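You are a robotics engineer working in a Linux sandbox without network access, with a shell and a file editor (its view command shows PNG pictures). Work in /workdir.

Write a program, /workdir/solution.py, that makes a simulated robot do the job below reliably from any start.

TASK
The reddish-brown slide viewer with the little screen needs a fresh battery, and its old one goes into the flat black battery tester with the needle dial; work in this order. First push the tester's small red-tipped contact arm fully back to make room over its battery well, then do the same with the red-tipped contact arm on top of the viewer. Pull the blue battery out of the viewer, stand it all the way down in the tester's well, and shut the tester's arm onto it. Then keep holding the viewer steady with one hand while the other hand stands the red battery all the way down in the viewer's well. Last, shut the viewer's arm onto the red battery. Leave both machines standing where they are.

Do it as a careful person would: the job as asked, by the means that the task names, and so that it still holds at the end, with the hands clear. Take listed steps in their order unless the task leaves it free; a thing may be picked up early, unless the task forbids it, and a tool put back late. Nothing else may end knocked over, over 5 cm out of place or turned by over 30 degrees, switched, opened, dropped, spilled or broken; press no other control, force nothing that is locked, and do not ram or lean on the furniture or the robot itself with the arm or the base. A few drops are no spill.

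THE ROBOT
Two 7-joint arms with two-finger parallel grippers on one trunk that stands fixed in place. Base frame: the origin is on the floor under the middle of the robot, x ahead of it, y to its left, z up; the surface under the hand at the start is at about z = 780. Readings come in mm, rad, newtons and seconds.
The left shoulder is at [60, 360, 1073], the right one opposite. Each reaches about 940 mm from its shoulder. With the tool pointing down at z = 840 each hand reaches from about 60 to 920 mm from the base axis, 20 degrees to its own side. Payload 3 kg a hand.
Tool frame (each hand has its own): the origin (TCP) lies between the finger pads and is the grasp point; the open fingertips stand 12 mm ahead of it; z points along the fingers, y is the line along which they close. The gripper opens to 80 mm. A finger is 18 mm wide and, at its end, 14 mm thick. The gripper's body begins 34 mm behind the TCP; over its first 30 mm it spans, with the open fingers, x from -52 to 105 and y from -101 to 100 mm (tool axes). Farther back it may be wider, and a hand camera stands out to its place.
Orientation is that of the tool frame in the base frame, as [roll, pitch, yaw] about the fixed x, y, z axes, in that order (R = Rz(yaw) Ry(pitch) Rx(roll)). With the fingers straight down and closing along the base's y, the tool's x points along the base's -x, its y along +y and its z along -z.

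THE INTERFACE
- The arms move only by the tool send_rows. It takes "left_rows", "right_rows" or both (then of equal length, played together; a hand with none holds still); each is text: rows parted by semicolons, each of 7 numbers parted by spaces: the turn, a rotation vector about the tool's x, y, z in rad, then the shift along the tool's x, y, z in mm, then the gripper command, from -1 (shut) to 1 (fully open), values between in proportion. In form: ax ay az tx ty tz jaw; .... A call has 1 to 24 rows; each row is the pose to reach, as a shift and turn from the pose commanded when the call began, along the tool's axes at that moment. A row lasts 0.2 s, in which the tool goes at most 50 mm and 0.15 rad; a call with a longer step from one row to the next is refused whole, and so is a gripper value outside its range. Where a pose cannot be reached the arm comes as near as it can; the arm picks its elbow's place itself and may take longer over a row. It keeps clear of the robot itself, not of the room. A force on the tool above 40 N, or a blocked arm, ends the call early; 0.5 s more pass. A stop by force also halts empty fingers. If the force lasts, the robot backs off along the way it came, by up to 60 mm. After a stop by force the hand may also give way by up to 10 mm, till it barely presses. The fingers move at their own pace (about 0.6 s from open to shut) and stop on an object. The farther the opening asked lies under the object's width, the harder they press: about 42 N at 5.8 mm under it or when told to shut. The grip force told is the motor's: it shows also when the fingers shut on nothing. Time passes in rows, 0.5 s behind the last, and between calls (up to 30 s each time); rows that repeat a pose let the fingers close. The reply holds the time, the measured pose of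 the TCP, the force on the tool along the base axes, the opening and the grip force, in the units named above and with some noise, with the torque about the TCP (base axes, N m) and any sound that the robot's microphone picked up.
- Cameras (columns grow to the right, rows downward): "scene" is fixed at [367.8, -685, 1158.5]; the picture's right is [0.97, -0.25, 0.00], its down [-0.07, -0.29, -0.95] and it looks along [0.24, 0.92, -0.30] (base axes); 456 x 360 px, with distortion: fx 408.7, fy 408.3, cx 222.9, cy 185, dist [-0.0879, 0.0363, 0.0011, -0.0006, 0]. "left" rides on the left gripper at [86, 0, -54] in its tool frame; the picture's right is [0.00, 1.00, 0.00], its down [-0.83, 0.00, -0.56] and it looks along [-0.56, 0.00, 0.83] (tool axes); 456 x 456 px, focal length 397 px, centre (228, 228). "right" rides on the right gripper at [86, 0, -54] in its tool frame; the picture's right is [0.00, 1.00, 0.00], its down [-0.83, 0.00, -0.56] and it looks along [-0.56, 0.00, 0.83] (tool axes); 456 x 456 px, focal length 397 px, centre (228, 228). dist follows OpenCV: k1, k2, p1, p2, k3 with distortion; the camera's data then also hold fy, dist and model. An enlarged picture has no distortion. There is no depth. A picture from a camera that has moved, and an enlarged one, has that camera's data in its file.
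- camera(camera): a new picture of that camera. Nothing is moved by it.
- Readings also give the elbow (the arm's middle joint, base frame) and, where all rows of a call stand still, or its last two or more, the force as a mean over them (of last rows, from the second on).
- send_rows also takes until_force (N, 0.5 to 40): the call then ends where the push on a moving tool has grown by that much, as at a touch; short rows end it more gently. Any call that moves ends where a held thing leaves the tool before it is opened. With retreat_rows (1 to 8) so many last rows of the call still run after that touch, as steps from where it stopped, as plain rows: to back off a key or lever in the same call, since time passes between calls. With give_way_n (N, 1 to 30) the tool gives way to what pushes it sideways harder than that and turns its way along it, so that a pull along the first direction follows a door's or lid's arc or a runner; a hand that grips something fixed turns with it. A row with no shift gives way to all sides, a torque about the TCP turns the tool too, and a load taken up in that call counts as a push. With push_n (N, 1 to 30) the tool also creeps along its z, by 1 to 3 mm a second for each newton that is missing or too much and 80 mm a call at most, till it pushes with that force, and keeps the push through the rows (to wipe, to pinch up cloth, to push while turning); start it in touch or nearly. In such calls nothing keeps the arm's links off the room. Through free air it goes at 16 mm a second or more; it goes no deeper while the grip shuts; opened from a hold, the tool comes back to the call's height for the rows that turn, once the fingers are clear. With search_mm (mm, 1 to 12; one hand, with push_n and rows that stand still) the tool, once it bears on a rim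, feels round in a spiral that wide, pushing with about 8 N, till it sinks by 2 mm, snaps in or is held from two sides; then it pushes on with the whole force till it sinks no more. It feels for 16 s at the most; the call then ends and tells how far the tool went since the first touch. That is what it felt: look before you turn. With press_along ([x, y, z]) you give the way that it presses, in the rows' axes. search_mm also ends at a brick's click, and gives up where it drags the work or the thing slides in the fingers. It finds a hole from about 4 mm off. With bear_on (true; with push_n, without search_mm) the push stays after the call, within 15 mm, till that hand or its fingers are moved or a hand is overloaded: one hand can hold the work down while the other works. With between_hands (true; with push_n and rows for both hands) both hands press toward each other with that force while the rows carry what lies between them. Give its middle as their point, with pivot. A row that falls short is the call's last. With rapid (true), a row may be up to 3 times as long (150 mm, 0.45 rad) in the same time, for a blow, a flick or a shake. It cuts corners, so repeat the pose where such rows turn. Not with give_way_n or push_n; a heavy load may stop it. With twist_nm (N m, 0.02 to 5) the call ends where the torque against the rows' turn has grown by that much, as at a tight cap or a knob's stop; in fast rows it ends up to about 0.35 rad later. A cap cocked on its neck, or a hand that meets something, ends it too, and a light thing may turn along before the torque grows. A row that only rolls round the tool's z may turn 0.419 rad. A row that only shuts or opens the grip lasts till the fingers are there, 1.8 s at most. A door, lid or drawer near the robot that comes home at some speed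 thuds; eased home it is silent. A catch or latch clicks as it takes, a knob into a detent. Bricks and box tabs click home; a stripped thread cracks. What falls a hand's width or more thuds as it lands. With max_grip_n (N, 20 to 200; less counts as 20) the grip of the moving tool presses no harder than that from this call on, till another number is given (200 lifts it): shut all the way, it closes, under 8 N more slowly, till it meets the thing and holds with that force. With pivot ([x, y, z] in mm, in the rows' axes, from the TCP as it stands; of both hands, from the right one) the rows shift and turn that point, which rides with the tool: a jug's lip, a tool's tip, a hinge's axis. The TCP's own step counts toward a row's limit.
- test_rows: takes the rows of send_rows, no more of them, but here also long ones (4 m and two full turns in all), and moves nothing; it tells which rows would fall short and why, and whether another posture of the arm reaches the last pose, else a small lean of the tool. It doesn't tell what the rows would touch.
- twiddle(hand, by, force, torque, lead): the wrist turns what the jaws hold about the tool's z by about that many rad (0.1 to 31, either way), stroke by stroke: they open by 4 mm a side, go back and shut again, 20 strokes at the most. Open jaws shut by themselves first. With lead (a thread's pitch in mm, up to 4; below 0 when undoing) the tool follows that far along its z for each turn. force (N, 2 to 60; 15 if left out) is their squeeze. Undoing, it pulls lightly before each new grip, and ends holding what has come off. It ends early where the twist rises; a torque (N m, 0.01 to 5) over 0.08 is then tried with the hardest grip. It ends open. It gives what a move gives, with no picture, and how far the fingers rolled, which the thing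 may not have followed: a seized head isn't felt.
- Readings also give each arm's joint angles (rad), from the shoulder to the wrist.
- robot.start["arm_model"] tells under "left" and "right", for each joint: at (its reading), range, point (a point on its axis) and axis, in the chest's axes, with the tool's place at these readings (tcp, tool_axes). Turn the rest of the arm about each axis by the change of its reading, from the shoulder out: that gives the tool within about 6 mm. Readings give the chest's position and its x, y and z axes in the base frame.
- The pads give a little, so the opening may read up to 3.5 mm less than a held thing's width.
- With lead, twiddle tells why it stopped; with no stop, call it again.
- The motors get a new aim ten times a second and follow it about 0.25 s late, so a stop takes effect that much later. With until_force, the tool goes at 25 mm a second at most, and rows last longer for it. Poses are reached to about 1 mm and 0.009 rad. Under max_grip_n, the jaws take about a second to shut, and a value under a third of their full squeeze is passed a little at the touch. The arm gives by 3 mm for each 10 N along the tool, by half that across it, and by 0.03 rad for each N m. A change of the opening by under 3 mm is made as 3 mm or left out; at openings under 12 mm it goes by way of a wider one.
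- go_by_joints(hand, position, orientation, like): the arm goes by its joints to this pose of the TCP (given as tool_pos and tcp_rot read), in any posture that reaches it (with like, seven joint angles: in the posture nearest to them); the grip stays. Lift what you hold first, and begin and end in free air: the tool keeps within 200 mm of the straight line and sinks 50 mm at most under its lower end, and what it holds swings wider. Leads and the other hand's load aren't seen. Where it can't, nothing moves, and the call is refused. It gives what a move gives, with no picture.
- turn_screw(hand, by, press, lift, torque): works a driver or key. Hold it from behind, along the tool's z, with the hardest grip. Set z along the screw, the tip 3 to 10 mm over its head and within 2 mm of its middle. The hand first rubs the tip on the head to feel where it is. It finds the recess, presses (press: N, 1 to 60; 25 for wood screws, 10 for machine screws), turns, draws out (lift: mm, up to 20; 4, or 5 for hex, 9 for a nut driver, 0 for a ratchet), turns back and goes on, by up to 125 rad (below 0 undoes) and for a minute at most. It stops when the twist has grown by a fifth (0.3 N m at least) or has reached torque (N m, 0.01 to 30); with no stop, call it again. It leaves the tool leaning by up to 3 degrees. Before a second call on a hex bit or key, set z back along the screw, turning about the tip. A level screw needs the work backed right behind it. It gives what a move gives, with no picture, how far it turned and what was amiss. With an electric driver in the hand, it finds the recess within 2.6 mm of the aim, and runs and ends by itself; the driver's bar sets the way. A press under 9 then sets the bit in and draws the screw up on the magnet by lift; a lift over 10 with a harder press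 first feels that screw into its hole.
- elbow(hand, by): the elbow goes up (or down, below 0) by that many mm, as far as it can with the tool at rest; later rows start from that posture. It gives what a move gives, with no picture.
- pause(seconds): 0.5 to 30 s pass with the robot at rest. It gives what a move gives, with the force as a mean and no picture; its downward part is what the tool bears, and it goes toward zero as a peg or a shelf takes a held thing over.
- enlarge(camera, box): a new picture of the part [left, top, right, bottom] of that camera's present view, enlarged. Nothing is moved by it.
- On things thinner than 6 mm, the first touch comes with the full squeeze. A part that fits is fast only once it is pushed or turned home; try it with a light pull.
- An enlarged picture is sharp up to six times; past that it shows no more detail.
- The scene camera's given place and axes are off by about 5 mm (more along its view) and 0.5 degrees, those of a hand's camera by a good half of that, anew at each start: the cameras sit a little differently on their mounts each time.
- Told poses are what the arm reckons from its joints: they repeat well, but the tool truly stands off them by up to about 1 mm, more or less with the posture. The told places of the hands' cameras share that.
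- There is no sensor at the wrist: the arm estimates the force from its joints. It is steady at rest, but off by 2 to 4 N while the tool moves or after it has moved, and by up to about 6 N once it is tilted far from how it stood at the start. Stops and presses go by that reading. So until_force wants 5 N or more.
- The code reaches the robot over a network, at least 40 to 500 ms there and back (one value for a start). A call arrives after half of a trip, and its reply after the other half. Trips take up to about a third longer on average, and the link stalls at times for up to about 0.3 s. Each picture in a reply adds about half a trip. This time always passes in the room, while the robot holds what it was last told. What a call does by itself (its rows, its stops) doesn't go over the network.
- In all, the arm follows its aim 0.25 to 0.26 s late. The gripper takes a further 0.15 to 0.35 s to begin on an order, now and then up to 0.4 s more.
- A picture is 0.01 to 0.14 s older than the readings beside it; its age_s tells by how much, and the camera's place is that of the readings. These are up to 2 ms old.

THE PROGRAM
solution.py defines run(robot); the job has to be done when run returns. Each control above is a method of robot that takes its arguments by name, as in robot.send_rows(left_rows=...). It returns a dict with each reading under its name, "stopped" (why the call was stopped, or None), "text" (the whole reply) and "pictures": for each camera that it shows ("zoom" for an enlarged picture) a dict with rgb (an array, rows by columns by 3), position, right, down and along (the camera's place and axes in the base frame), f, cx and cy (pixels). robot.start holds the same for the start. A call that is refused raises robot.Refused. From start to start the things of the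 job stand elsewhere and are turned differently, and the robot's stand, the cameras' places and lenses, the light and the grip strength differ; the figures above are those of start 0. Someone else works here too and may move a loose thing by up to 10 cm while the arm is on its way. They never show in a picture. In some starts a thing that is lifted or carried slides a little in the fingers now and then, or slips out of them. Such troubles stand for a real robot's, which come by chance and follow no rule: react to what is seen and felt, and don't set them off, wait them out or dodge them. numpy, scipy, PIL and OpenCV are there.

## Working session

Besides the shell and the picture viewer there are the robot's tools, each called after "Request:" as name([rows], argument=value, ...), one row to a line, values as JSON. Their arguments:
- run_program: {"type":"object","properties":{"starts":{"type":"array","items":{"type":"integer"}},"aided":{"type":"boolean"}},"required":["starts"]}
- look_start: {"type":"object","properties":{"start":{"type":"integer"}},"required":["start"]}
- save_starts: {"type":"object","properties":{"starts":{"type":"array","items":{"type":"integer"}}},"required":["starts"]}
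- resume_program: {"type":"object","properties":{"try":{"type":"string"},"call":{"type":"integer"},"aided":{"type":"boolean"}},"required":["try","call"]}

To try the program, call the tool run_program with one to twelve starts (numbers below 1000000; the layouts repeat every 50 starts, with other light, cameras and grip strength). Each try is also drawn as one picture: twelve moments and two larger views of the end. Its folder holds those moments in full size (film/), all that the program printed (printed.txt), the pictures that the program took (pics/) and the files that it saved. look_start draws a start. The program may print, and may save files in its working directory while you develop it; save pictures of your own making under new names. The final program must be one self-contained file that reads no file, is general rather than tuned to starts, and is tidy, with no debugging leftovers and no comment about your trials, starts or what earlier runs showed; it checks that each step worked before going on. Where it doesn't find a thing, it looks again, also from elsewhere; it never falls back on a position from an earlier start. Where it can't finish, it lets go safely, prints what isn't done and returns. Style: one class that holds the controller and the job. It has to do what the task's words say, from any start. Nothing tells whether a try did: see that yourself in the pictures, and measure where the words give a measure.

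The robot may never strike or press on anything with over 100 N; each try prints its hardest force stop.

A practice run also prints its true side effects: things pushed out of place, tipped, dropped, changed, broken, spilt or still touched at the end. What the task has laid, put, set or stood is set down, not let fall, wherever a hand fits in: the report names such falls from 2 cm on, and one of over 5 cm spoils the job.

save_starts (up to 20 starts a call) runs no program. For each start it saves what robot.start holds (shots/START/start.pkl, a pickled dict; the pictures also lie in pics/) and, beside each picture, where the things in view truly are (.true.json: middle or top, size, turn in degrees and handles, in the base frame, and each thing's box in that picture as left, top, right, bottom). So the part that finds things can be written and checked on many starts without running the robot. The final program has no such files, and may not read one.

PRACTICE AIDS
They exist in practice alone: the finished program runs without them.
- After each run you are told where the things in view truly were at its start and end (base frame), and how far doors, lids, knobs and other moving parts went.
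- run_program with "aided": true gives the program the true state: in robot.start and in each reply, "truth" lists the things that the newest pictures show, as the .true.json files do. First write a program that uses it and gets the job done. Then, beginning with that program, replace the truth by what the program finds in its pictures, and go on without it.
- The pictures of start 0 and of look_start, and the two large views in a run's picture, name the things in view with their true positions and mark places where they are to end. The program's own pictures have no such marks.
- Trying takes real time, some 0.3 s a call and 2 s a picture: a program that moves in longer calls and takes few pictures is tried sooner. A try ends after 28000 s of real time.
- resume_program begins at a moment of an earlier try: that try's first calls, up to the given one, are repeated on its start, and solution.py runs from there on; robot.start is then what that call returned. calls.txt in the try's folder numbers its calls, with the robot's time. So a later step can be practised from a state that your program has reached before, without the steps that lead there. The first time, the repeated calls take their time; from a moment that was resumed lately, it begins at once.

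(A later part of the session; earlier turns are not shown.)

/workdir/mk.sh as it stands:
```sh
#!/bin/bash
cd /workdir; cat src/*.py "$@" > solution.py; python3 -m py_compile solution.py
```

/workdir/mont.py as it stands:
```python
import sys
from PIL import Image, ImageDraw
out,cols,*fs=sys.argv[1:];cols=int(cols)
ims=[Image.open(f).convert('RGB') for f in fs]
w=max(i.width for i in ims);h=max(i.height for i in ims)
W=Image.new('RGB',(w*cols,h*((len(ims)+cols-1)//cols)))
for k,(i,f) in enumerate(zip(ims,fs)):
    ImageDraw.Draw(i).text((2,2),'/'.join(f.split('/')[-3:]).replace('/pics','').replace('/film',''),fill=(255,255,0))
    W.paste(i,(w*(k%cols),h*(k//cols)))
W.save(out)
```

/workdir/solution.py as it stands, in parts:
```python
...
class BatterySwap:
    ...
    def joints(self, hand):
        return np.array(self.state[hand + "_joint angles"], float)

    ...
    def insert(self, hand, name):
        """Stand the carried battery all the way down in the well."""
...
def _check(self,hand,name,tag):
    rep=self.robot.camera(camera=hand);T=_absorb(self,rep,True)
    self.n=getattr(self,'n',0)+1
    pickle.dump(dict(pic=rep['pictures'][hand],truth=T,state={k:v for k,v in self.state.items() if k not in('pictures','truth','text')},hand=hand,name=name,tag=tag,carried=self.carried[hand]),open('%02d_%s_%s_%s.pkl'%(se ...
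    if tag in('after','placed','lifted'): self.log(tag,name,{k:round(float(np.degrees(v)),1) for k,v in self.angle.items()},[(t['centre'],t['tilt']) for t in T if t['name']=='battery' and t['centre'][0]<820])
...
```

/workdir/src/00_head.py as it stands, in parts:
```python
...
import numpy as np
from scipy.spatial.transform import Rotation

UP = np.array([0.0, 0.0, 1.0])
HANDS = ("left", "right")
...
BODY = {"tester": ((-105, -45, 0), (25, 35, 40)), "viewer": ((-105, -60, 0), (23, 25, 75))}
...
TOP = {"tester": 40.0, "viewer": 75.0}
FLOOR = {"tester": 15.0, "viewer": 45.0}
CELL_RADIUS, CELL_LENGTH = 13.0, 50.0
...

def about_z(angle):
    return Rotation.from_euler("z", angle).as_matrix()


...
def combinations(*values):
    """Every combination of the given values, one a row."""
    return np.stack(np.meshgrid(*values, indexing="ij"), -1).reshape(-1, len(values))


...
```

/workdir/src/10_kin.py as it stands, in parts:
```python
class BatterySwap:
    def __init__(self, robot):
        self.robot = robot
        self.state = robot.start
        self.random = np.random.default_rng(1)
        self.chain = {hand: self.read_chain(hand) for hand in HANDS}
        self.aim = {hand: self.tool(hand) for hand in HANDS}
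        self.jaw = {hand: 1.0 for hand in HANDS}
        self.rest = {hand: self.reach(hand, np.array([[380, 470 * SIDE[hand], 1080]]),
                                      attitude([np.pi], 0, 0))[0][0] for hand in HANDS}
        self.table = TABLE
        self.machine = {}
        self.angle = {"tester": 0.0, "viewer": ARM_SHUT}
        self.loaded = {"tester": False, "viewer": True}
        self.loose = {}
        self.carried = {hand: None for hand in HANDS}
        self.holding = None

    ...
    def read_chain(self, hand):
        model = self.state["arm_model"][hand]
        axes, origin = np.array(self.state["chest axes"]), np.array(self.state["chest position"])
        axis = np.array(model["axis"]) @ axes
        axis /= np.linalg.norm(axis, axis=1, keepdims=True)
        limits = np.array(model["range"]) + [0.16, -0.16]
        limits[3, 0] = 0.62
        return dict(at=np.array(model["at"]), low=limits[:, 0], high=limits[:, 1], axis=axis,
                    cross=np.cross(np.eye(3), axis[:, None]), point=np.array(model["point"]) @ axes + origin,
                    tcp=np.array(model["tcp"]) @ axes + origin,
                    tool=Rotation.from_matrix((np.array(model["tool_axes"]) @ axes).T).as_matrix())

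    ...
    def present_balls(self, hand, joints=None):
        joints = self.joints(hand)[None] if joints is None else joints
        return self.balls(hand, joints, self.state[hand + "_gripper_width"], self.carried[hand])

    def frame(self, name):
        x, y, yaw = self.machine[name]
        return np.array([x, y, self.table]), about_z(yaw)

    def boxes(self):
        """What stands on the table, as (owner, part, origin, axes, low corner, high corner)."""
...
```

View /workdir/pics/a.png

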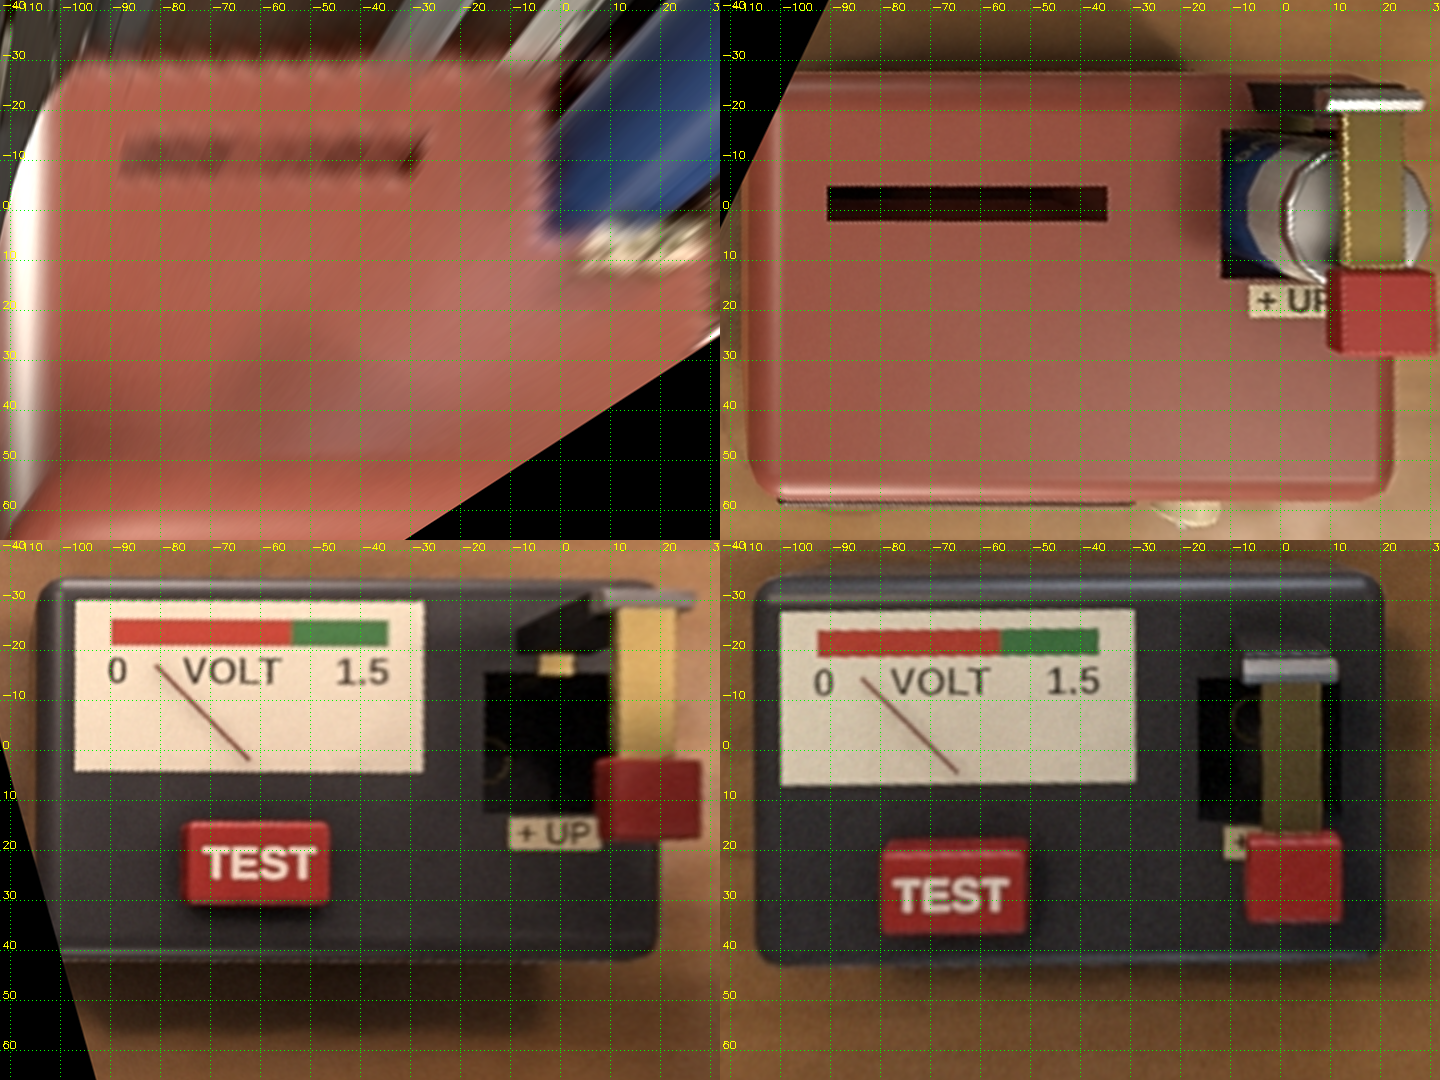

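```bash
cd /workdir && cp -r src src_v1 && python3 - <<'E'
s=open('src/00_head.py').read()
s=s.replace("from scipy.spatial.transform","from scipy.ndimage import gaussian_filter1d\nfrom scipy.spatial.transform")
s=s.replace('''

def about_z(''','''
# A tint weighs the red, green and blue of a picture; marks are rectangles on a machine's top.
BRIGHT, SILVER = np.full(3, 1 / 3), np.array([-0.7, 0, 1])
TINT = {"red": np.array([1.0, -1, 0]), "blue": np.array([-1.0, 0, 1])}
WELL_MARKS = [((-14.5, -14.5), (14.5, 14.5), -BRIGHT), ((-9, -21.5), (9, -15.5), BRIGHT)]
MARKS = {"tester": WELL_MARKS + [((-97, -5), (-27, 29), BRIGHT), ((-89.5, 20.3), (-34.5, 25.3), -BRIGHT)],
         "viewer": WELL_MARKS + [((-92, -3.5), (-36, 3.5), -BRIGHT)]}
LABEL_FOOT, LABEL_HEAD, CAP = 2.0, 37.0, 47.0


def about_z(''',1)
s+='''

def strokes(corners, tint, spacing=None):
    """A line through the corners as strokes (start, end, tint); the tint is stronger on their left."""
    corners = np.array(corners, float)
    if spacing:
        counts = np.ceil(np.linalg.norm(np.diff(corners, axis=0), axis=1) / spacing).astype(int)
        corners = np.vstack([np.linspace(a, b, n, endpoint=False) for a, b, n in zip(corners, corners[1:], counts)]
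                            + [corners[-1]])
    return np.stack([corners[:-1], corners[1:], np.tile(tint, (len(corners) - 1, 1))], 1)


def placed(figure, origin, axes):
    return np.concatenate([origin + figure[:, :2] @ axes.T, figure[:, 2:]], 1)


def top_figure(name, spacing):
    """The outlines of the marks on a machine's top, in its own frame."""
    z = TOP[name]
    return np.vstack([strokes([(a, b, z), (c, b, z), (c, d, z), (a, d, z), (a, b, z)], tint, spacing)
                      for (a, b), (c, d), tint in MARKS[name]])


def cell_axes(pose):
    """A battery's pose is (x, y, z of its middle, heading, tilt); the third of these axes points to its head."""
    return Rotation.from_euler("ZY", pose[3:]).as_matrix()


def cell_figure(colour, pose, eye):
    """The outlines of a battery's label and silver head as seen from eye."""
    axes = cell_axes(pose)
    foot = pose[:3] - axes[:, 2] * CELL_LENGTH / 2
    x, y, z = (eye - foot) @ axes
    half = np.arccos(min(CELL_RADIUS / np.hypot(x, y), 0.99))
    far = 2 * np.pi - half if z > CAP else -half

    def line(corners, counts, tint):
        angle, height = np.vstack([np.linspace(a, b, n, endpoint=False) for a, b, n in zip(corners, corners[1:], counts)]
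                                  + [corners[-1]]).T
        angle = angle + np.arctan2(y, x)
        return strokes(np.c_[12.9 * np.cos(angle), 12.9 * np.sin(angle), height], tint)

    label = [(-half, LABEL_FOOT), (half, LABEL_FOOT), (half, LABEL_HEAD), (-half, LABEL_HEAD), (-half, LABEL_FOOT)]
    head = [(half, LABEL_HEAD), (half, CAP), (far, CAP), (far, LABEL_HEAD)]
    return placed(np.vstack([line(label, (14, 10, 14, 10), TINT[colour]), line(head, (3, 14, 3), SILVER)]), foot, axes)


def sample(image, pixels):
    maps = pixels.reshape(-1, pixels.shape[-2], 2).astype("f4")
    return cv2.remap(image, maps, None, cv2.INTER_LINEAR, borderMode=cv2.BORDER_REPLICATE).reshape(pixels.shape[:-1] + (3,))


def across(ends):
    """Middles of strokes in a picture, and the directions to their left."""
    way = ends[..., 1, :] - ends[..., 0, :]
    return ends.mean(-2), way[..., ::-1] * [1, -1] / (np.linalg.norm(way, axis=-1, keepdims=True) + 1e-9)


def solve(misfits, trust, values, prior, spread, tolerance):
    """Robust least squares: values within about spread of prior at which the misfits, in pixels, vanish."""
    for _ in range(5):
        now = misfits(values)
        slopes = np.stack([(misfits(values + 1e-3 * step) - now) * 1e3 for step in np.diag(spread)])
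        weighted = slopes * trust / (1 + (now / tolerance) ** 2) ** 2
        pull = weighted @ now + (values - prior) / np.maximum(spread, 1e-6)
        values = values - spread * np.linalg.solve(weighted @ slopes.T + np.eye(len(values)), pull)
    return values
'''
open('src/00_head.py','w').write(s)
s=open('src/10_kin.py').read()
s=s.replace('''        x, y, yaw = self.machine[name]
        return np.array([x, y, self.table]), about_z(yaw)''','''        return self.machine[name][:3], about_z(self.machine[name][3])''')
s=s.replace('''        self.machine = {}
''','''        self.mount = {hand: np.zeros(6) for hand in HANDS}
        self.machine = {}
''')
open('src/10_kin.py','w').write(s)
E
cat > src/40_see.py <<'E'
    # ---------------------------------------------------------------- seeing

    def view(self, hand, reply=None):
        """A picture of the hand's camera, with the camera's told place and the arms that may be in its way."""
        picture = (reply or self.robot.camera(camera=hand))["pictures"][hand]
        rgb, place = picture["rgb"].astype("f4"), np.array(picture["position"])
        balls = [self.balls(side, self.joints(side)[None], self.state[side + "_gripper_width"]) for side in HANDS]
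        centres, radii = np.vstack([b[0][0] for b in balls]), np.hstack([b[1] for b in balls])
        apart = (np.linalg.norm(centres - place, axis=1) > radii) & (radii > 5)
        return dict(hand=hand, rgb=rgb, logs=np.log(rgb + 10), place=place, centres=centres[apart], radii=radii[apart],
                    axes=np.stack([picture[key] for key in ("right", "down", "along")], 1),
                    f=picture["f"], middle=np.array([picture["cx"], picture["cy"]]) - 0.5)

    def eye(self, view, mount=None):
        """The camera's place and axes, corrected by how it sits on its mount."""
        mount = self.mount[view["hand"]] if mount is None else mount
        return view["place"] + view["axes"] @ mount[:3], view["axes"] @ Rotation.from_rotvec(mount[3:]).as_matrix()

    def pixels(self, view, points, mount=None):
        place, axes = self.eye(view, mount)
        local = (points - place) @ axes
        return view["middle"] + view["f"] * local[..., :2] / np.maximum(local[..., 2:], 1)

    def in_sight(self, view, points, own):
        """Which points lie in the picture with nothing before them; own names the boxes that they belong to."""
        rays = self.eye(view)[0] - points
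        clear = (np.abs(self.pixels(view, points) - view["middle"]) < view["middle"] - 5).all(1)
        for owner, part, origin, axes, low, high in self.boxes():
            if not own(owner, part):
                bounds = (np.array([low, high])[:, None] - (points - origin) @ axes) / (rays @ axes + 1e-9)
                clear &= bounds.max(0).min(1) < np.maximum(bounds.min(0).max(1), 0.01)
        offsets = view["centres"] - points[:, None]
        nearest = np.clip(offsets @ rays[..., None] / (rays * rays).sum(1)[:, None, None], 0, 1) * rays[:, None]
        return clear & (np.linalg.norm(offsets - nearest, axis=2) > 0.9 * view["radii"]).all(1)

    def scan(self, view, figure, guesses, shifts, width):
        """The guess, moved by one of the shifts, whose figure lies best on edges, to within width mm."""
        width = max(1.2, width * view["f"] / np.linalg.norm(guesses[0][:3] - view["place"]))
        soft, scores = cv2.GaussianBlur(view["logs"], (0, 0), 0.6 * width), []
        for guess in guesses:
            lines = figure(guess)
            middles, lefts = across(self.pixels(view, lines[:, :2] + shifts[:, None, None]))
            rise = sample(soft, middles + width * lefts) - sample(soft, middles - width * lefts)
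            scores.append(np.tanh((rise * lines[:, 2]).sum(-1) / 0.5).mean(1))
        best, shift = np.unravel_index(np.argmax(scores), np.shape(scores))
        return np.r_[guesses[best][:3] + shifts[shift], guesses[best][3:]], np.max(scores)

    def match(self, view, lines, reach):
        """For each stroke the nearest clear edge within reach pixels: its pixel, its normal and the trust in it."""
        ends = self.pixels(view, lines[:, :2])
        middles, lefts = across(ends)
        steps = np.arange(-reach - 2, reach + 2.1, 0.5)
        rgb = sum(sample(view["rgb"], (k * ends[:, 0] + (1 - k) * ends[:, 1])[:, None] + steps[:, None] * lefts[:, None])
                  for k in (0.25, 0.5, 0.75)) / 3
        signal = (rgb / (rgb.mean(1, keepdims=True) + 10) * lines[:, None, 2]).sum(-1)
        rise = 6 * gaussian_filter1d(signal, 1.8, order=1, mode="nearest")
        before, at, after = rise[:, :-2], rise[:, 1:-1], rise[:, 2:]
        merit = np.tanh(at / 0.3) * ((at >= before) & (at > after)) * np.exp(-(steps[1:-1] / reach) ** 2 / 2)
        rows, best = np.arange(len(lines)), merit.argmax(1)
        before, at, after = before[rows, best], at[rows, best], after[rows, best]
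        offsets = steps[best + 1] + np.clip(0.25 * (after - before) / (2 * at - before - after + 1e-9), -0.5, 0.5)
        length = np.linalg.norm(ends[:, 1] - ends[:, 0], axis=1)
        worth = np.clip(length / 2.5, 0, 1)
        return middles + offsets[:, None] * lefts, lefts, worth * np.clip((at - 0.08) / 0.15, 0, 1) * (merit.max(1) > 0), worth

    def refine(self, view, figure, pose, prior, spread, own):
        """Fit a figure to the picture's edges. Gives its pose, how much of it shows and the share that fits."""
        shown = self.in_sight(view, figure(pose)[:, :2].mean(1), own)
        if not shown.any():
            return dict(pose=pose, shown=0, share=0.0)
        scale = view["f"] / np.linalg.norm(pose[:3] - view["place"])

        def misfits(pose, mount=None):
            return ((self.pixels(view, figure(pose)[shown, :2].mean(1), mount) - targets) * lefts).sum(1)

        for reach in (2.0 + 1.5 * scale, 2.0 + 0.5 * scale, 2.0):
            targets, lefts, trust, worth = self.match(view, figure(pose)[shown], round(reach))
            pose = solve(misfits, trust, pose, prior, np.array(spread, float), reach / 2)
        good = trust * (np.abs(misfits(pose)) < 0.7 + 0.15 * scale)
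        return dict(pose=pose, shown=worth.sum(), share=good.sum() / max(worth.sum(), 1), misfits=misfits, trust=good, mask=shown)

    def sight_machine(self, view, name, near, slack=0.6):
        """Fit the marks on a machine's top to the picture, near a pose."""
        coarse, fine = top_figure(name, 6), top_figure(name, 3)
        guesses = near + np.outer(np.linspace(-0.1, 0.1, 7), [0, 0, 0, 1])
        steps = np.arange(-9, 9.1, 1.5)
        pose, _ = self.scan(view, lambda pose: placed(coarse, pose[:3], about_z(pose[3])), guesses,
                            combinations(steps, steps, [0]), 1.3)
        known, self.machine = self.machine, dict(self.machine, **{name: pose})
        fit = self.refine(view, lambda pose: placed(fine, pose[:3], about_z(pose[3])), pose,
                          np.r_[near[:2], self.table, near[3]], (4, 4, slack, 0.06),
                          lambda owner, part: (owner, part) == (name, "body"))
        self.machine = known
        return fit

    def patches(self, view, height, likeness, size, count):
        """Places on a level plane at which the picture shows most of a likeness, over patches of a size."""
        xs, ys = np.arange(300, 880, 2.0), np.arange(-540, 460, 2.0)
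        grid = combinations(xs, ys, [self.table + height]).reshape(len(xs), len(ys), 3)
        pixels = self.pixels(view, grid)
        inside = (np.abs(pixels - view["middle"]) < view["middle"]).all(-1)
        if not inside.any():
            return
        logs = sample(view["logs"], pixels)
        amount = cv2.GaussianBlur(likeness(logs - np.median(logs[inside], axis=0)) * inside, (0, 0), size / 4)
        for _ in range(count):
            if amount.max() > 0.05:
                place = grid.reshape(-1, 3)[amount.argmax()]
                amount[np.linalg.norm(grid - place, axis=-1) < 1.5 * size] = 0
                yield place

    def seek_machine(self, view, name):
        """The best fit of a machine anywhere in the picture; the viewer is sought by its red, the tester by its black."""
        likeness = {"viewer": lambda logs: np.clip(logs @ [1, -2, 1], 0, 0.6),
                    "tester": lambda logs: np.clip(-logs[..., 0] - 0.3, 0, 0.6)}[name]
        coarse, steps, fits = top_figure(name, 9), np.arange(-33, 34, 3.0), [dict(share=0.0, shown=0)]
        middle = np.mean(BODY[name], 0) * [1, 1, 0] + TOP[name] * UP
        for place in self.patches(view, TOP[name], likeness, 50, 3):
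            guesses = [np.r_[place - about_z(yaw) @ middle, yaw] for yaw in np.radians(np.arange(-180, 180, 5))]
            pose, _ = self.scan(view, lambda pose: placed(coarse, pose[:3], about_z(pose[3])), guesses,
                                combinations(steps, steps, [0]), 2.5)
            fits.append(self.sight_machine(view, name, pose, 4))
        return max(fits, key=lambda fit: fit["share"] * min(fit["shown"], 40))

E
cat > dev/replay.py <<'E'
import sys,pickle,glob,re,numpy as np,cv2,time
sys.path.insert(0,'/workdir')
import solution as S
from solution import *
START=pickle.load(open('/workdir/shots/0/start.pkl','rb'))
class R:
    start=START
    class Refused(Exception): pass
def make(): return BatterySwap(R())
def truth_pose(T,name):
    w=[t for t in T if t['name'].endswith('well') and name in t['name']]
    return np.array([*w[0]['top'][:2],780,np.radians(w[0]['yaw'])]) if w else None
def load(b,f):
    d=pickle.load(open(f,'rb'));b.state=dict(START,**d['state']);T=d['truth']
    for name in('viewer','tester'):
        p=truth_pose(T,name)
        if p is not None:
            b.machine[name]=p
            b.loaded[name]=any(t['name']=='battery' and np.hypot(*(t['centre'][:2]-p[:2]))<5 and t['centre'][2]<780+FLOOR[name]+28 for t in T)
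        for t in T:
            if t['name']==name+' contact arm': b.angle[name]=np.radians(t['now'])
    return d,b.view(d['hand'],dict(pictures={d['hand']:d['pic']}))
def draw(b,view,lines,mask=None,good=None,s=2):
    im=cv2.resize(view['rgb'].astype('u1'),None,fx=s,fy=s,interpolation=cv2.INTER_CUBIC)
    if mask is not None: lines=lines[mask]
    P=(b.pixels(view,lines[:,:2].mean(1))+.5)*s-.5
    for i,p in enumerate(P): cv2.circle(im,(int(round(p[0]*16)),int(round(p[1]*16))),20,(0,255,0) if good is None or good[i]>.3 else (255,0,255),-1,cv2.LINE_AA,4)
    return im
def sheet(f,ims,cols):
    ims=list(ims)
    while len(ims)%cols: ims.append(ims[0]*0)
    cv2.imwrite(f,np.vstack([np.hstack(ims[i:i+cols]) for i in range(0,len(ims),cols)])[...,::-1])
def wrap(a): return (a+np.pi)%(2*np.pi)-np.pi
E
cat > dev/t_seek.py <<'E'
from replay import *
import json
bad=0;t0=time.time()
for s in range(40):
    st=pickle.load(open(f'/workdir/shots/{s}/start.pkl','rb'));R.start=st;b=make()
    T=[]
    for f in glob.glob(f'/workdir/shots/{s}/pics/*.true.json'):
        j=json.load(open(f));T+=j['things'] if isinstance(j,dict) else j
    out=[]
    for name in('viewer','tester'):
        p=truth_pose(T,name)
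        for hand in HANDS:
            v=b.view(hand,st);fit=b.seek_machine(v,name)
            if 'pose' in fit and p is not None:
                e=fit['pose']-p;ok=np.hypot(*e[:2])<12 and abs(wrap(e[3]))<.1
                out.append(f"{name[0]}{hand[0]} {'OK' if ok else '--'} {fit['share']:.2f}/{fit['shown']:3.0f}")
            else: out.append(f"{name[0]}{hand[0]} ?? {fit['share']:.2f}/{fit['shown']:3.0f}")
    print(s,' | '.join(out))
print(time.time()-t0)
E
./mk.sh && cd dev && python3 t_seek.py
```

```text
0 vl -- 0.32/ 82 | vr OK 0.93/ 61 | tl -- 0.69/ 10 | tr -- 0.30/ 50
1 vl -- 0.33/ 44 | vr OK 0.88/ 72 | tl OK 0.94/164 | tr -- 0.48/ 22
2 vl -- 0.33/ 83 | vr OK 0.92/ 81 | tl -- 0.28/ 84 | tr -- 0.16/158
3 vl ?? 0.00/  0 | vr OK 0.93/ 64 | tl ?? 0.00/  0 | tr -- 0.24/117
4 vl ?? 0.00/  0 | vr OK 0.95/ 42 | tl OK 0.96/141 | tr -- 0.20/ 57
5 vl -- 0.24/ 69 | vr OK 0.91/ 56 | tl OK 0.99/159 | tr -- 0.20/136
6 vl -- 0.23/ 75 | vr OK 0.92/ 83 | tl OK 0.97/152 | tr -- 0.52/ 32
7 vl -- 0.29/ 76 | vr OK 0.95/ 73 | tl -- 0.32/124 | tr -- 0.27/128
8 vl -- 0.43/ 58 | vr OK 0.94/ 66 | tl OK 0.95/141 | tr -- 0.24/140
9 vl -- 0.19/ 72 | vr OK 0.92/ 63 | tl OK 0.96/147 | tr -- 0.28/152
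10 vl -- 0.27/ 73 | vr OK 0.95/ 55 | tl OK 0.95/156 | tr -- 0.32/ 45
11 vl -- 0.42/ 71 | vr -- 0.14/ 54 | tl OK 0.96/156 | tr -- 0.11/ 94
12 vl -- 0.32/ 83 | vr OK 0.94/ 62 | tl OK 0.93/147 | tr -- 0.24/ 38
13 vl -- 0.24/ 51 | vr -- 0.18/ 74 | tl OK 0.94/157 | tr -- 0.17/140
14 vl -- 0.18/ 49 | vr OK 0.97/ 55 | tl OK 0.94/155 | tr -- 0.25/ 95
15 vl -- 0.31/ 34 | vr OK 0.90/ 72 | tl -- 0.33/ 48 | tr -- 0.10/139
16 vl -- 0.26/ 82 | vr OK 0.95/ 63 | tl OK 0.91/163 | tr -- 0.33/ 34
17 vl -- 0.38/ 70 | vr OK 0.95/ 61 | tl OK 0.99/139 | tr -- 0.35/ 51
18 vl ?? 0.00/  0 | vr OK 0.94/ 82 | tl -- 0.18/100 | tr -- 0.27/144
19 vl -- 0.47/ 34 | vr OK 0.97/ 67 | tl OK 0.90/147 | tr -- 0.25/110
20 vl -- 0.36/ 47 | vr OK 0.93/ 55 | tl OK 0.96/156 | tr -- 0.57/ 84
21 vl -- 0.30/ 82 | vr OK 0.98/ 57 | tl OK 0.94/156 | tr -- 0.16/158
22 vl -- 0.30/ 85 | vr OK 0.95/ 58 | tl -- 0.28/111 | tr -- 0.17/148
23 vl -- 0.31/ 76 | vr OK 0.87/ 75 | tl OK 0.96/156 | tr -- 0.18/127
24 vl -- 0.29/ 66 | vr OK 0.94/ 56 | tl OK 0.96/164 | tr -- 0.21/133
25 vl OK 0.84/ 37 | vr OK 0.94/ 76 | tl OK 0.94/154 | tr -- 0.49/137
26 vl -- 0.40/ 38 | vr OK 0.94/ 84 | tl -- 0.23/ 95 | tr -- 0.21/128
27 vl ?? 0.00/  0 | vr OK 0.95/ 74 | tl OK 0.96/ 85 | tr -- 0.22/ 93
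28 vl -- 0.37/ 81 | vr OK 0.90/ 60 | tl OK 0.99/150 | tr -- 0.22/140
29 vl -- 0.18/ 69 | vr OK 0.88/ 67 | tl OK 0.94/151 | tr -- 0.70/ 21
30 vl -- 0.25/ 82 | vr OK 1.00/ 44 | tl OK 0.94/155 | tr -- 0.17/ 39
31 vl -- 0.27/ 72 | vr OK 0.97/ 82 | tl OK 0.98/153 | tr -- 0.28/156
32 vl -- 0.26/ 82 | vr OK 0.93/ 59 | tl OK 0.95/143 | tr -- 0.28/ 85
33 vl -- 0.79/ 16 | vr OK 0.91/ 79 | tl OK 0.96/163 | tr -- 0.32/144
34 vl -- 0.35/ 81 | vr OK 0.95/ 59 | tl OK 0.97/138 | tr -- 0.20/136
35 vl -- 0.26/ 90 | vr OK 0.93/ 79 | tl -- 0.31/164 | tr -- 0.26/137
36 vl -- 0.30/ 78 | vr -- 0.04/ 45 | tl OK 0.93/158 | tr -- 0.18/135
37 vl -- 0.26/ 77 | vr OK 0.94/ 66 | tl OK 0.91/164 | tr -- 0.20/ 77
38 vl ?? 0.00/  0 | vr OK 0.92/ 58 | tl OK 0.97/ 93 | tr -- 0.17/ 64
39 vl -- 0.15/ 41 | vr OK 0.96/ 57 | tl OK 0.98/147 | tr -- 0.30/136
283.9965376853943
```

```bash
cd /workdir/dev && cat > t_seek2.py <<'E'
from replay import *
for run in sorted(glob.glob('/workdir/runs/01[01]_*')):
    out=[]
    for f,name in((glob.glob(run+'/01_*')[0],'viewer'),(glob.glob(run+'/02_*')[0],'tester')):
        b=make();d,v=load(b,f);p=b.machine[name];b.machine={};b.angle={'tester':0,'viewer':.03}
        fit=b.seek_machine(v,name);e=fit.get('pose',p*0)-p
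        out.append(f"{name} {e[:3].round(1)} {np.degrees(wrap(e[3])):.1f} {fit['share']:.2f}/{fit['shown']:3.0f}")
    print(run[-11:],' | '.join(out))
E
python3 t_seek2.py & cd /workdir; python3 mont.py pics/a.png 4 shots/{0,2,7,15,18,22,26,35}/pics/*left.png; wait
```

```text
Traceback (most recent call last):
  File "/workdir/dev/t_seek2.py", line 5, in <module>
    b=make();d,v=load(b,f);p=b.machine[name];b.machine={};b.angle={'tester':0,'viewer':.03}
                             ~~~~~~~~~^^^^^^
KeyError: 'tester'
```

View /workdir/pics/a.png

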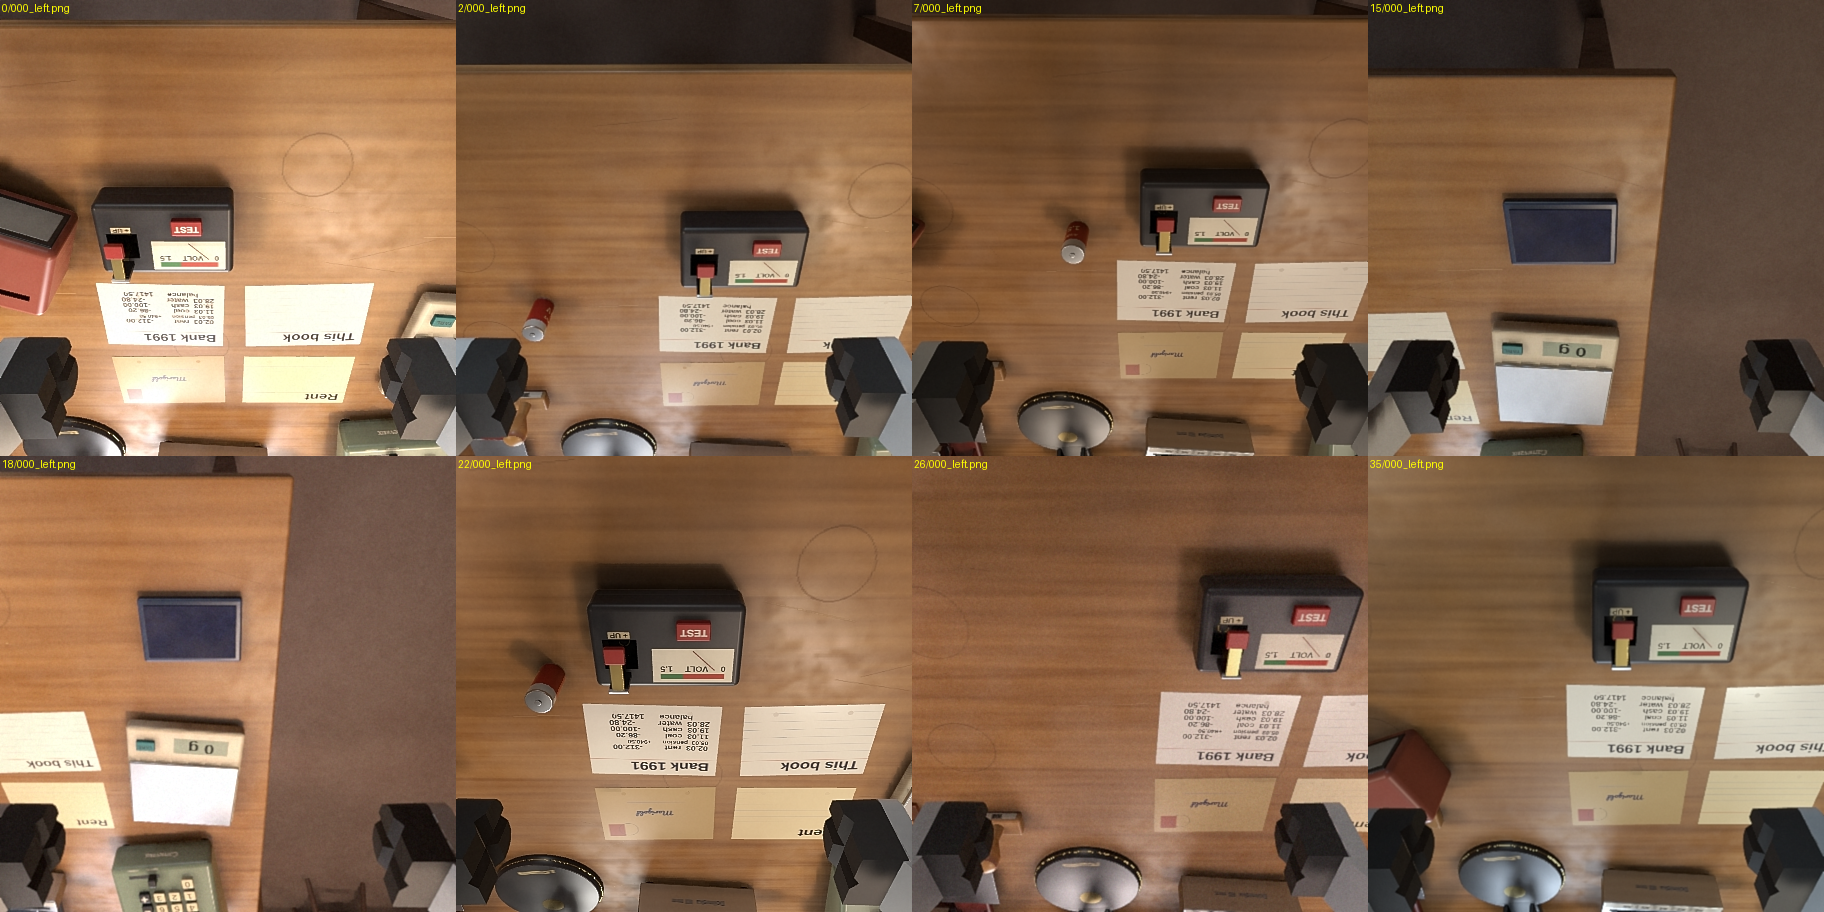

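```bash
cd /workdir && python3 - <<'E'
s=open('src/40_see.py').read()
i=s.index('    def patches(')
s=s[:i]+'''    def level(self, view, height):
        """A grid over the table at some height, and the picture's colours there, 0 being the usual one."""
        xs, ys = np.arange(300, 900, GRID), np.arange(-540, 460, GRID)
        grid = combinations(xs, ys, [self.table + height]).reshape(len(xs), len(ys), 3)
        pixels = self.pixels(view, grid)
        inside = (np.abs(pixels - view["middle"]) < view["middle"]).all(-1)
        logs = sample(view["logs"], pixels)
        return grid, (logs - np.median(logs[inside] if inside.any() else logs, axis=0)) * inside[..., None]

    def seek_machine(self, view, name):
        """The best fit of a machine anywhere in the picture and turned any way."""
        grid, logs = self.level(view, TOP[name])
        slopes = np.array(np.gradient(cv2.GaussianBlur(logs.mean(-1), (0, 0), 0.8)), "f4")
        slopes /= np.hypot(*slopes) + 0.08
        middle, yaws, scores = np.array([-40, 0, TOP[name]]), np.radians(np.arange(-180, 180, 4)), []
        marks = placed(top_figure(name, 2), -middle, np.eye(3))
        for yaw in yaws:
            lines = placed(marks, 0, about_z(yaw))
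            middles, rights = across(lines[:, :2, :2] / GRID)
            kernel = np.zeros((61, 61, 2), "f4")
            np.add.at(kernel, tuple(np.rint(middles + 30).astype(int).T), -rights * lines[:, 2, :1])
            scores.append(sum(cv2.filter2D(slopes[k], -1, kernel[..., k]) for k in (0, 1)))
        scores, fits = np.array(scores), []
        for _ in range(4):
            turn, row, column = np.unravel_index(scores.argmax(), scores.shape)
            scores[:, max(row - 4, 0):row + 5, max(column - 4, 0):column + 5] = -np.inf
            fits.append(self.sight_machine(view, name, np.r_[grid[row, column] - about_z(yaws[turn]) @ middle, yaws[turn]], 4))
        return max(fits, key=lambda fit: fit["share"] * min(fit["shown"], 40))

'''
open('src/40_see.py','w').write(s)
s=open('src/00_head.py').read()
s=s.replace("LABEL_FOOT, LABEL_HEAD, CAP = 2.0, 37.0, 47.0\n","LABEL_FOOT, LABEL_HEAD, CAP = 2.0, 37.0, 47.0\nGRID = 2.5\n")
open('src/00_head.py','w').write(s)
E
./mk.sh; cd dev; cat > t_seek2.py <<'E'
from replay import *
for run in sorted(glob.glob('/workdir/runs/01[01]_*')):
    out=[]
    for f,name in((glob.glob(run+'/01_*')[0],'viewer'),(glob.glob(run+'/02_*')[0],'tester')):
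        b=make();load(b,glob.glob(run+'/06_*')[0]);load(b,glob.glob(run+'/03_*')[0]);d,v=load(b,f);p=b.machine[name];b.machine={};b.angle={'tester':0,'viewer':.03}
        fit=b.seek_machine(v,name);e=fit.get('pose',p*0)-p
        out.append(f"{name} {e[:3].round(1)} {np.degrees(wrap(e[3])):.1f} {fit['share']:.2f}/{fit['shown']:3.0f}")
    print(run[-11:],' | '.join(out))
E
export OMP_NUM_THREADS=1; python3 t_seek2.py > /tmp/o2 & python3 t_seek.py; wait; cat /tmp/o2
```

```text
0 vl -- 0.31/ 82 | vr OK 0.93/ 61 | tl OK 0.98/141 | tr -- 0.48/119
1 vl -- 0.44/ 59 | vr OK 0.92/ 72 | tl OK 0.94/164 | tr -- 0.22/100
2 vl -- 0.42/ 78 | vr OK 0.91/ 81 | tl OK 0.96/140 | tr -- 0.27/137
3 vl -- 0.58/ 33 | vr OK 0.93/ 64 | tl -- 0.31/164 | tr -- 0.33/136
4 vl -- 0.40/ 53 | vr -- 0.58/ 69 | tl OK 0.96/140 | tr -- 0.25/128
5 vl -- 0.41/ 39 | vr OK 0.91/ 56 | tl OK 0.99/159 | tr -- 0.25/135
6 vl -- 0.33/ 81 | vr OK 0.94/ 77 | tl OK 0.95/153 | tr -- 0.37/144
7 vl -- 0.36/ 57 | vr OK 0.95/ 73 | tl OK 0.96/143 | tr -- 0.32/144
8 vl -- 0.42/ 51 | vr OK 0.95/ 65 | tl OK 0.96/141 | tr -- 0.32/113
9 vl -- 0.49/ 74 | vr OK 0.94/ 63 | tl OK 0.96/147 | tr -- 0.35/143
10 vl -- 0.61/ 61 | vr OK 0.95/ 55 | tl OK 0.95/156 | tr -- 0.30/ 46
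11 vl -- 0.62/ 53 | vr -- 0.44/ 52 | tl OK 0.96/155 | tr -- 0.22/102
12 vl -- 0.42/ 79 | vr OK 0.93/ 62 | tl OK 0.93/147 | tr -- 0.25/135
13 vl -- 0.38/ 76 | vr -- 0.27/ 55 | tl OK 0.95/156 | tr -- 0.26/136
14 vl -- 0.61/ 58 | vr OK 0.94/ 57 | tl OK 0.94/156 | tr -- 0.25/132
15 vl -- 0.55/ 39 | vr OK 0.88/ 72 | tl -- 0.10/ 95 | tr -- 0.28/116
16 vl -- 0.30/ 83 | vr OK 0.95/ 63 | tl OK 0.91/163 | tr -- 0.34/140
17 vl -- 0.44/ 67 | vr OK 0.95/ 61 | tl OK 0.99/139 | tr -- 0.36/ 61
18 vl -- 0.44/ 64 | vr OK 0.93/ 82 | tl -- 0.23/129 | tr -- 0.27/144
19 vl -- 0.37/ 60 | vr OK 0.98/ 68 | tl OK 0.91/147 | tr -- 0.26/ 80
20 vl -- 0.55/ 60 | vr OK 0.93/ 55 | tl OK 0.96/157 | tr -- 0.23/ 91
21 vl -- 0.57/ 56 | vr OK 0.98/ 56 | tl OK 0.94/157 | tr -- 0.38/132
22 vl -- 0.46/ 49 | vr OK 0.68/ 59 | tl OK 0.97/142 | tr -- 0.18/144
23 vl -- 0.56/ 56 | vr OK 0.88/ 74 | tl OK 0.96/156 | tr -- 0.23/146
24 vl -- 0.59/ 74 | vr OK 0.92/ 56 | tl OK 0.96/164 | tr -- 0.26/ 97
25 vl -- 0.71/ 52 | vr OK 0.95/ 76 | tl OK 0.94/154 | tr -- 0.25/ 90
26 vl -- 0.46/ 27 | vr OK 0.94/ 84 | tl OK 0.94/141 | tr -- 0.20/111
27 vl -- 0.56/ 54 | vr OK 0.91/ 74 | tl OK 1.00/ 77 | tr -- 0.26/158
28 vl -- 0.38/ 54 | vr OK 0.90/ 60 | tl OK 0.99/150 | tr -- 0.20/163
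29 vl -- 0.26/ 53 | vr OK 0.94/ 67 | tl OK 0.94/151 | tr -- 0.62/ 22
30 vl -- 0.52/ 68 | vr -- 0.54/ 81 | tl OK 0.94/155 | tr -- 0.22/123
31 vl -- 0.36/ 81 | vr OK 0.96/ 82 | tl OK 0.98/158 | tr -- 0.24/135
32 vl -- 0.59/ 52 | vr OK 0.93/ 59 | tl OK 0.95/143 | tr -- 0.27/ 84
33 vl -- 0.59/ 68 | vr OK 0.93/ 79 | tl OK 0.96/163 | tr -- 0.42/138
34 vl -- 0.47/ 61 | vr OK 0.95/ 60 | tl OK 0.97/138 | tr -- 0.22/137
35 vl -- 0.27/ 71 | vr OK 0.90/ 79 | tl OK 0.96/164 | tr -- 0.30/130
36 vl -- 0.51/ 61 | vr -- 0.28/ 51 | tl OK 0.93/158 | tr -- 0.31/ 60
37 vl -- 0.38/ 61 | vr OK 0.94/ 67 | tl OK 0.92/164 | tr -- 0.28/ 55
38 vl -- 0.51/ 53 | vr OK 0.92/ 58 | tl OK 0.97/ 91 | tr -- 0.35/135
39 vl -- 0.48/ 79 | vr OK 0.96/ 57 | tl OK 0.98/147 | tr -- 0.25/134
176.56485772132874
/010_start0 viewer [-2.7  0.4 -0.5] -0.5 0.94/ 67 | tester [-0.1 -0.5  1.7] 0.3 0.99/151
/010_start1 viewer [-2.  -0.8 -0.4] -0.2 0.94/ 74 | tester [ 1.7  3.  -0.5] 0.1 0.96/145
/010_start2 viewer [-2.6  0.3 -0. ] 0.1 0.91/ 74 | tester [-1.3  1.   0.4] 0.4 0.97/145
010_start22 viewer [ 2.2 -0.3  1.6] 0.9 0.81/ 69 | tester [0.6 4.1 4.7] 0.4 0.98/143
010_start24 viewer [-3.1  0.1 -1.7] -0.7 0.92/ 59 | tester [ 0.4 -0.6  4.8] 0.3 0.96/145
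010_start39 viewer [ 7.9  2.  -1.8] -0.4 0.93/ 60 | tester [-4.4 -2.  -3.2] 0.3 0.98/144
/011_start0 viewer [-2.6  0.5 -0.6] -0.5 0.91/ 67 | tester [ 0.  -0.6  0.6] 0.3 0.99/151
011_start22 viewer [ 2.2 -0.3  1.6] 0.9 0.81/ 69 | tester [0.8 4.1 4.6] 0.4 0.98/143
/011_start3 viewer [-0.4 -0.4 -1.3] -0.9 0.84/ 66 | tester [-0.9  2.3  4.9] 0.8 0.94/145
011_start39 viewer [ 7.9  2.1 -1.9] -0.4 0.93/ 60 | tester [-4.1 -1.9 -1.5] 0.4 0.91/145
/011_start4 viewer [ 1.  -4.2 -1.2] 0.2 0.87/ 72 | tester [-1.6  2.6 -0.5] 0.3 0.89/145
/011_start5 viewer [ 3.5 -0.4 -0.8] -0.3 0.63/ 70 | tester [-4.4  0.6  4.1] -0.1 0.97/145
/011_start6 viewer [-1.2 -2.5 -0.6] 0.2 0.95/ 71 | tester [-2.  -5.3  4.2] 0.7 0.90/145
011_start61 viewer [-1.1  0.8  0.1] -0.2 0.92/ 65 | tester [-1.8 -3.1 -4.8] 0.6 0.99/150
011_start62 viewer [ 2.1 -0.2 -1.3] 0.2 0.96/ 65 | tester [ 1.4 -0.5 -0.1] 0.2 0.98/137
/011_start7 viewer [-3.7  4.4 -1.1] -0.1 0.96/ 69 | tester [-2.  -1.2  1.2] -0.0 0.96/142
/011_start8 viewer [ 2.2 -1.   0.6] -0.5 0.96/ 62 | tester [1.5 4.7 1.1] 0.5 0.97/145
/011_start9 viewer [-1.3 -0.5  0.7] -0.5 0.93/ 70 | tester [ 2.5 -1.1  2. ] 0.1 0.92/145
```

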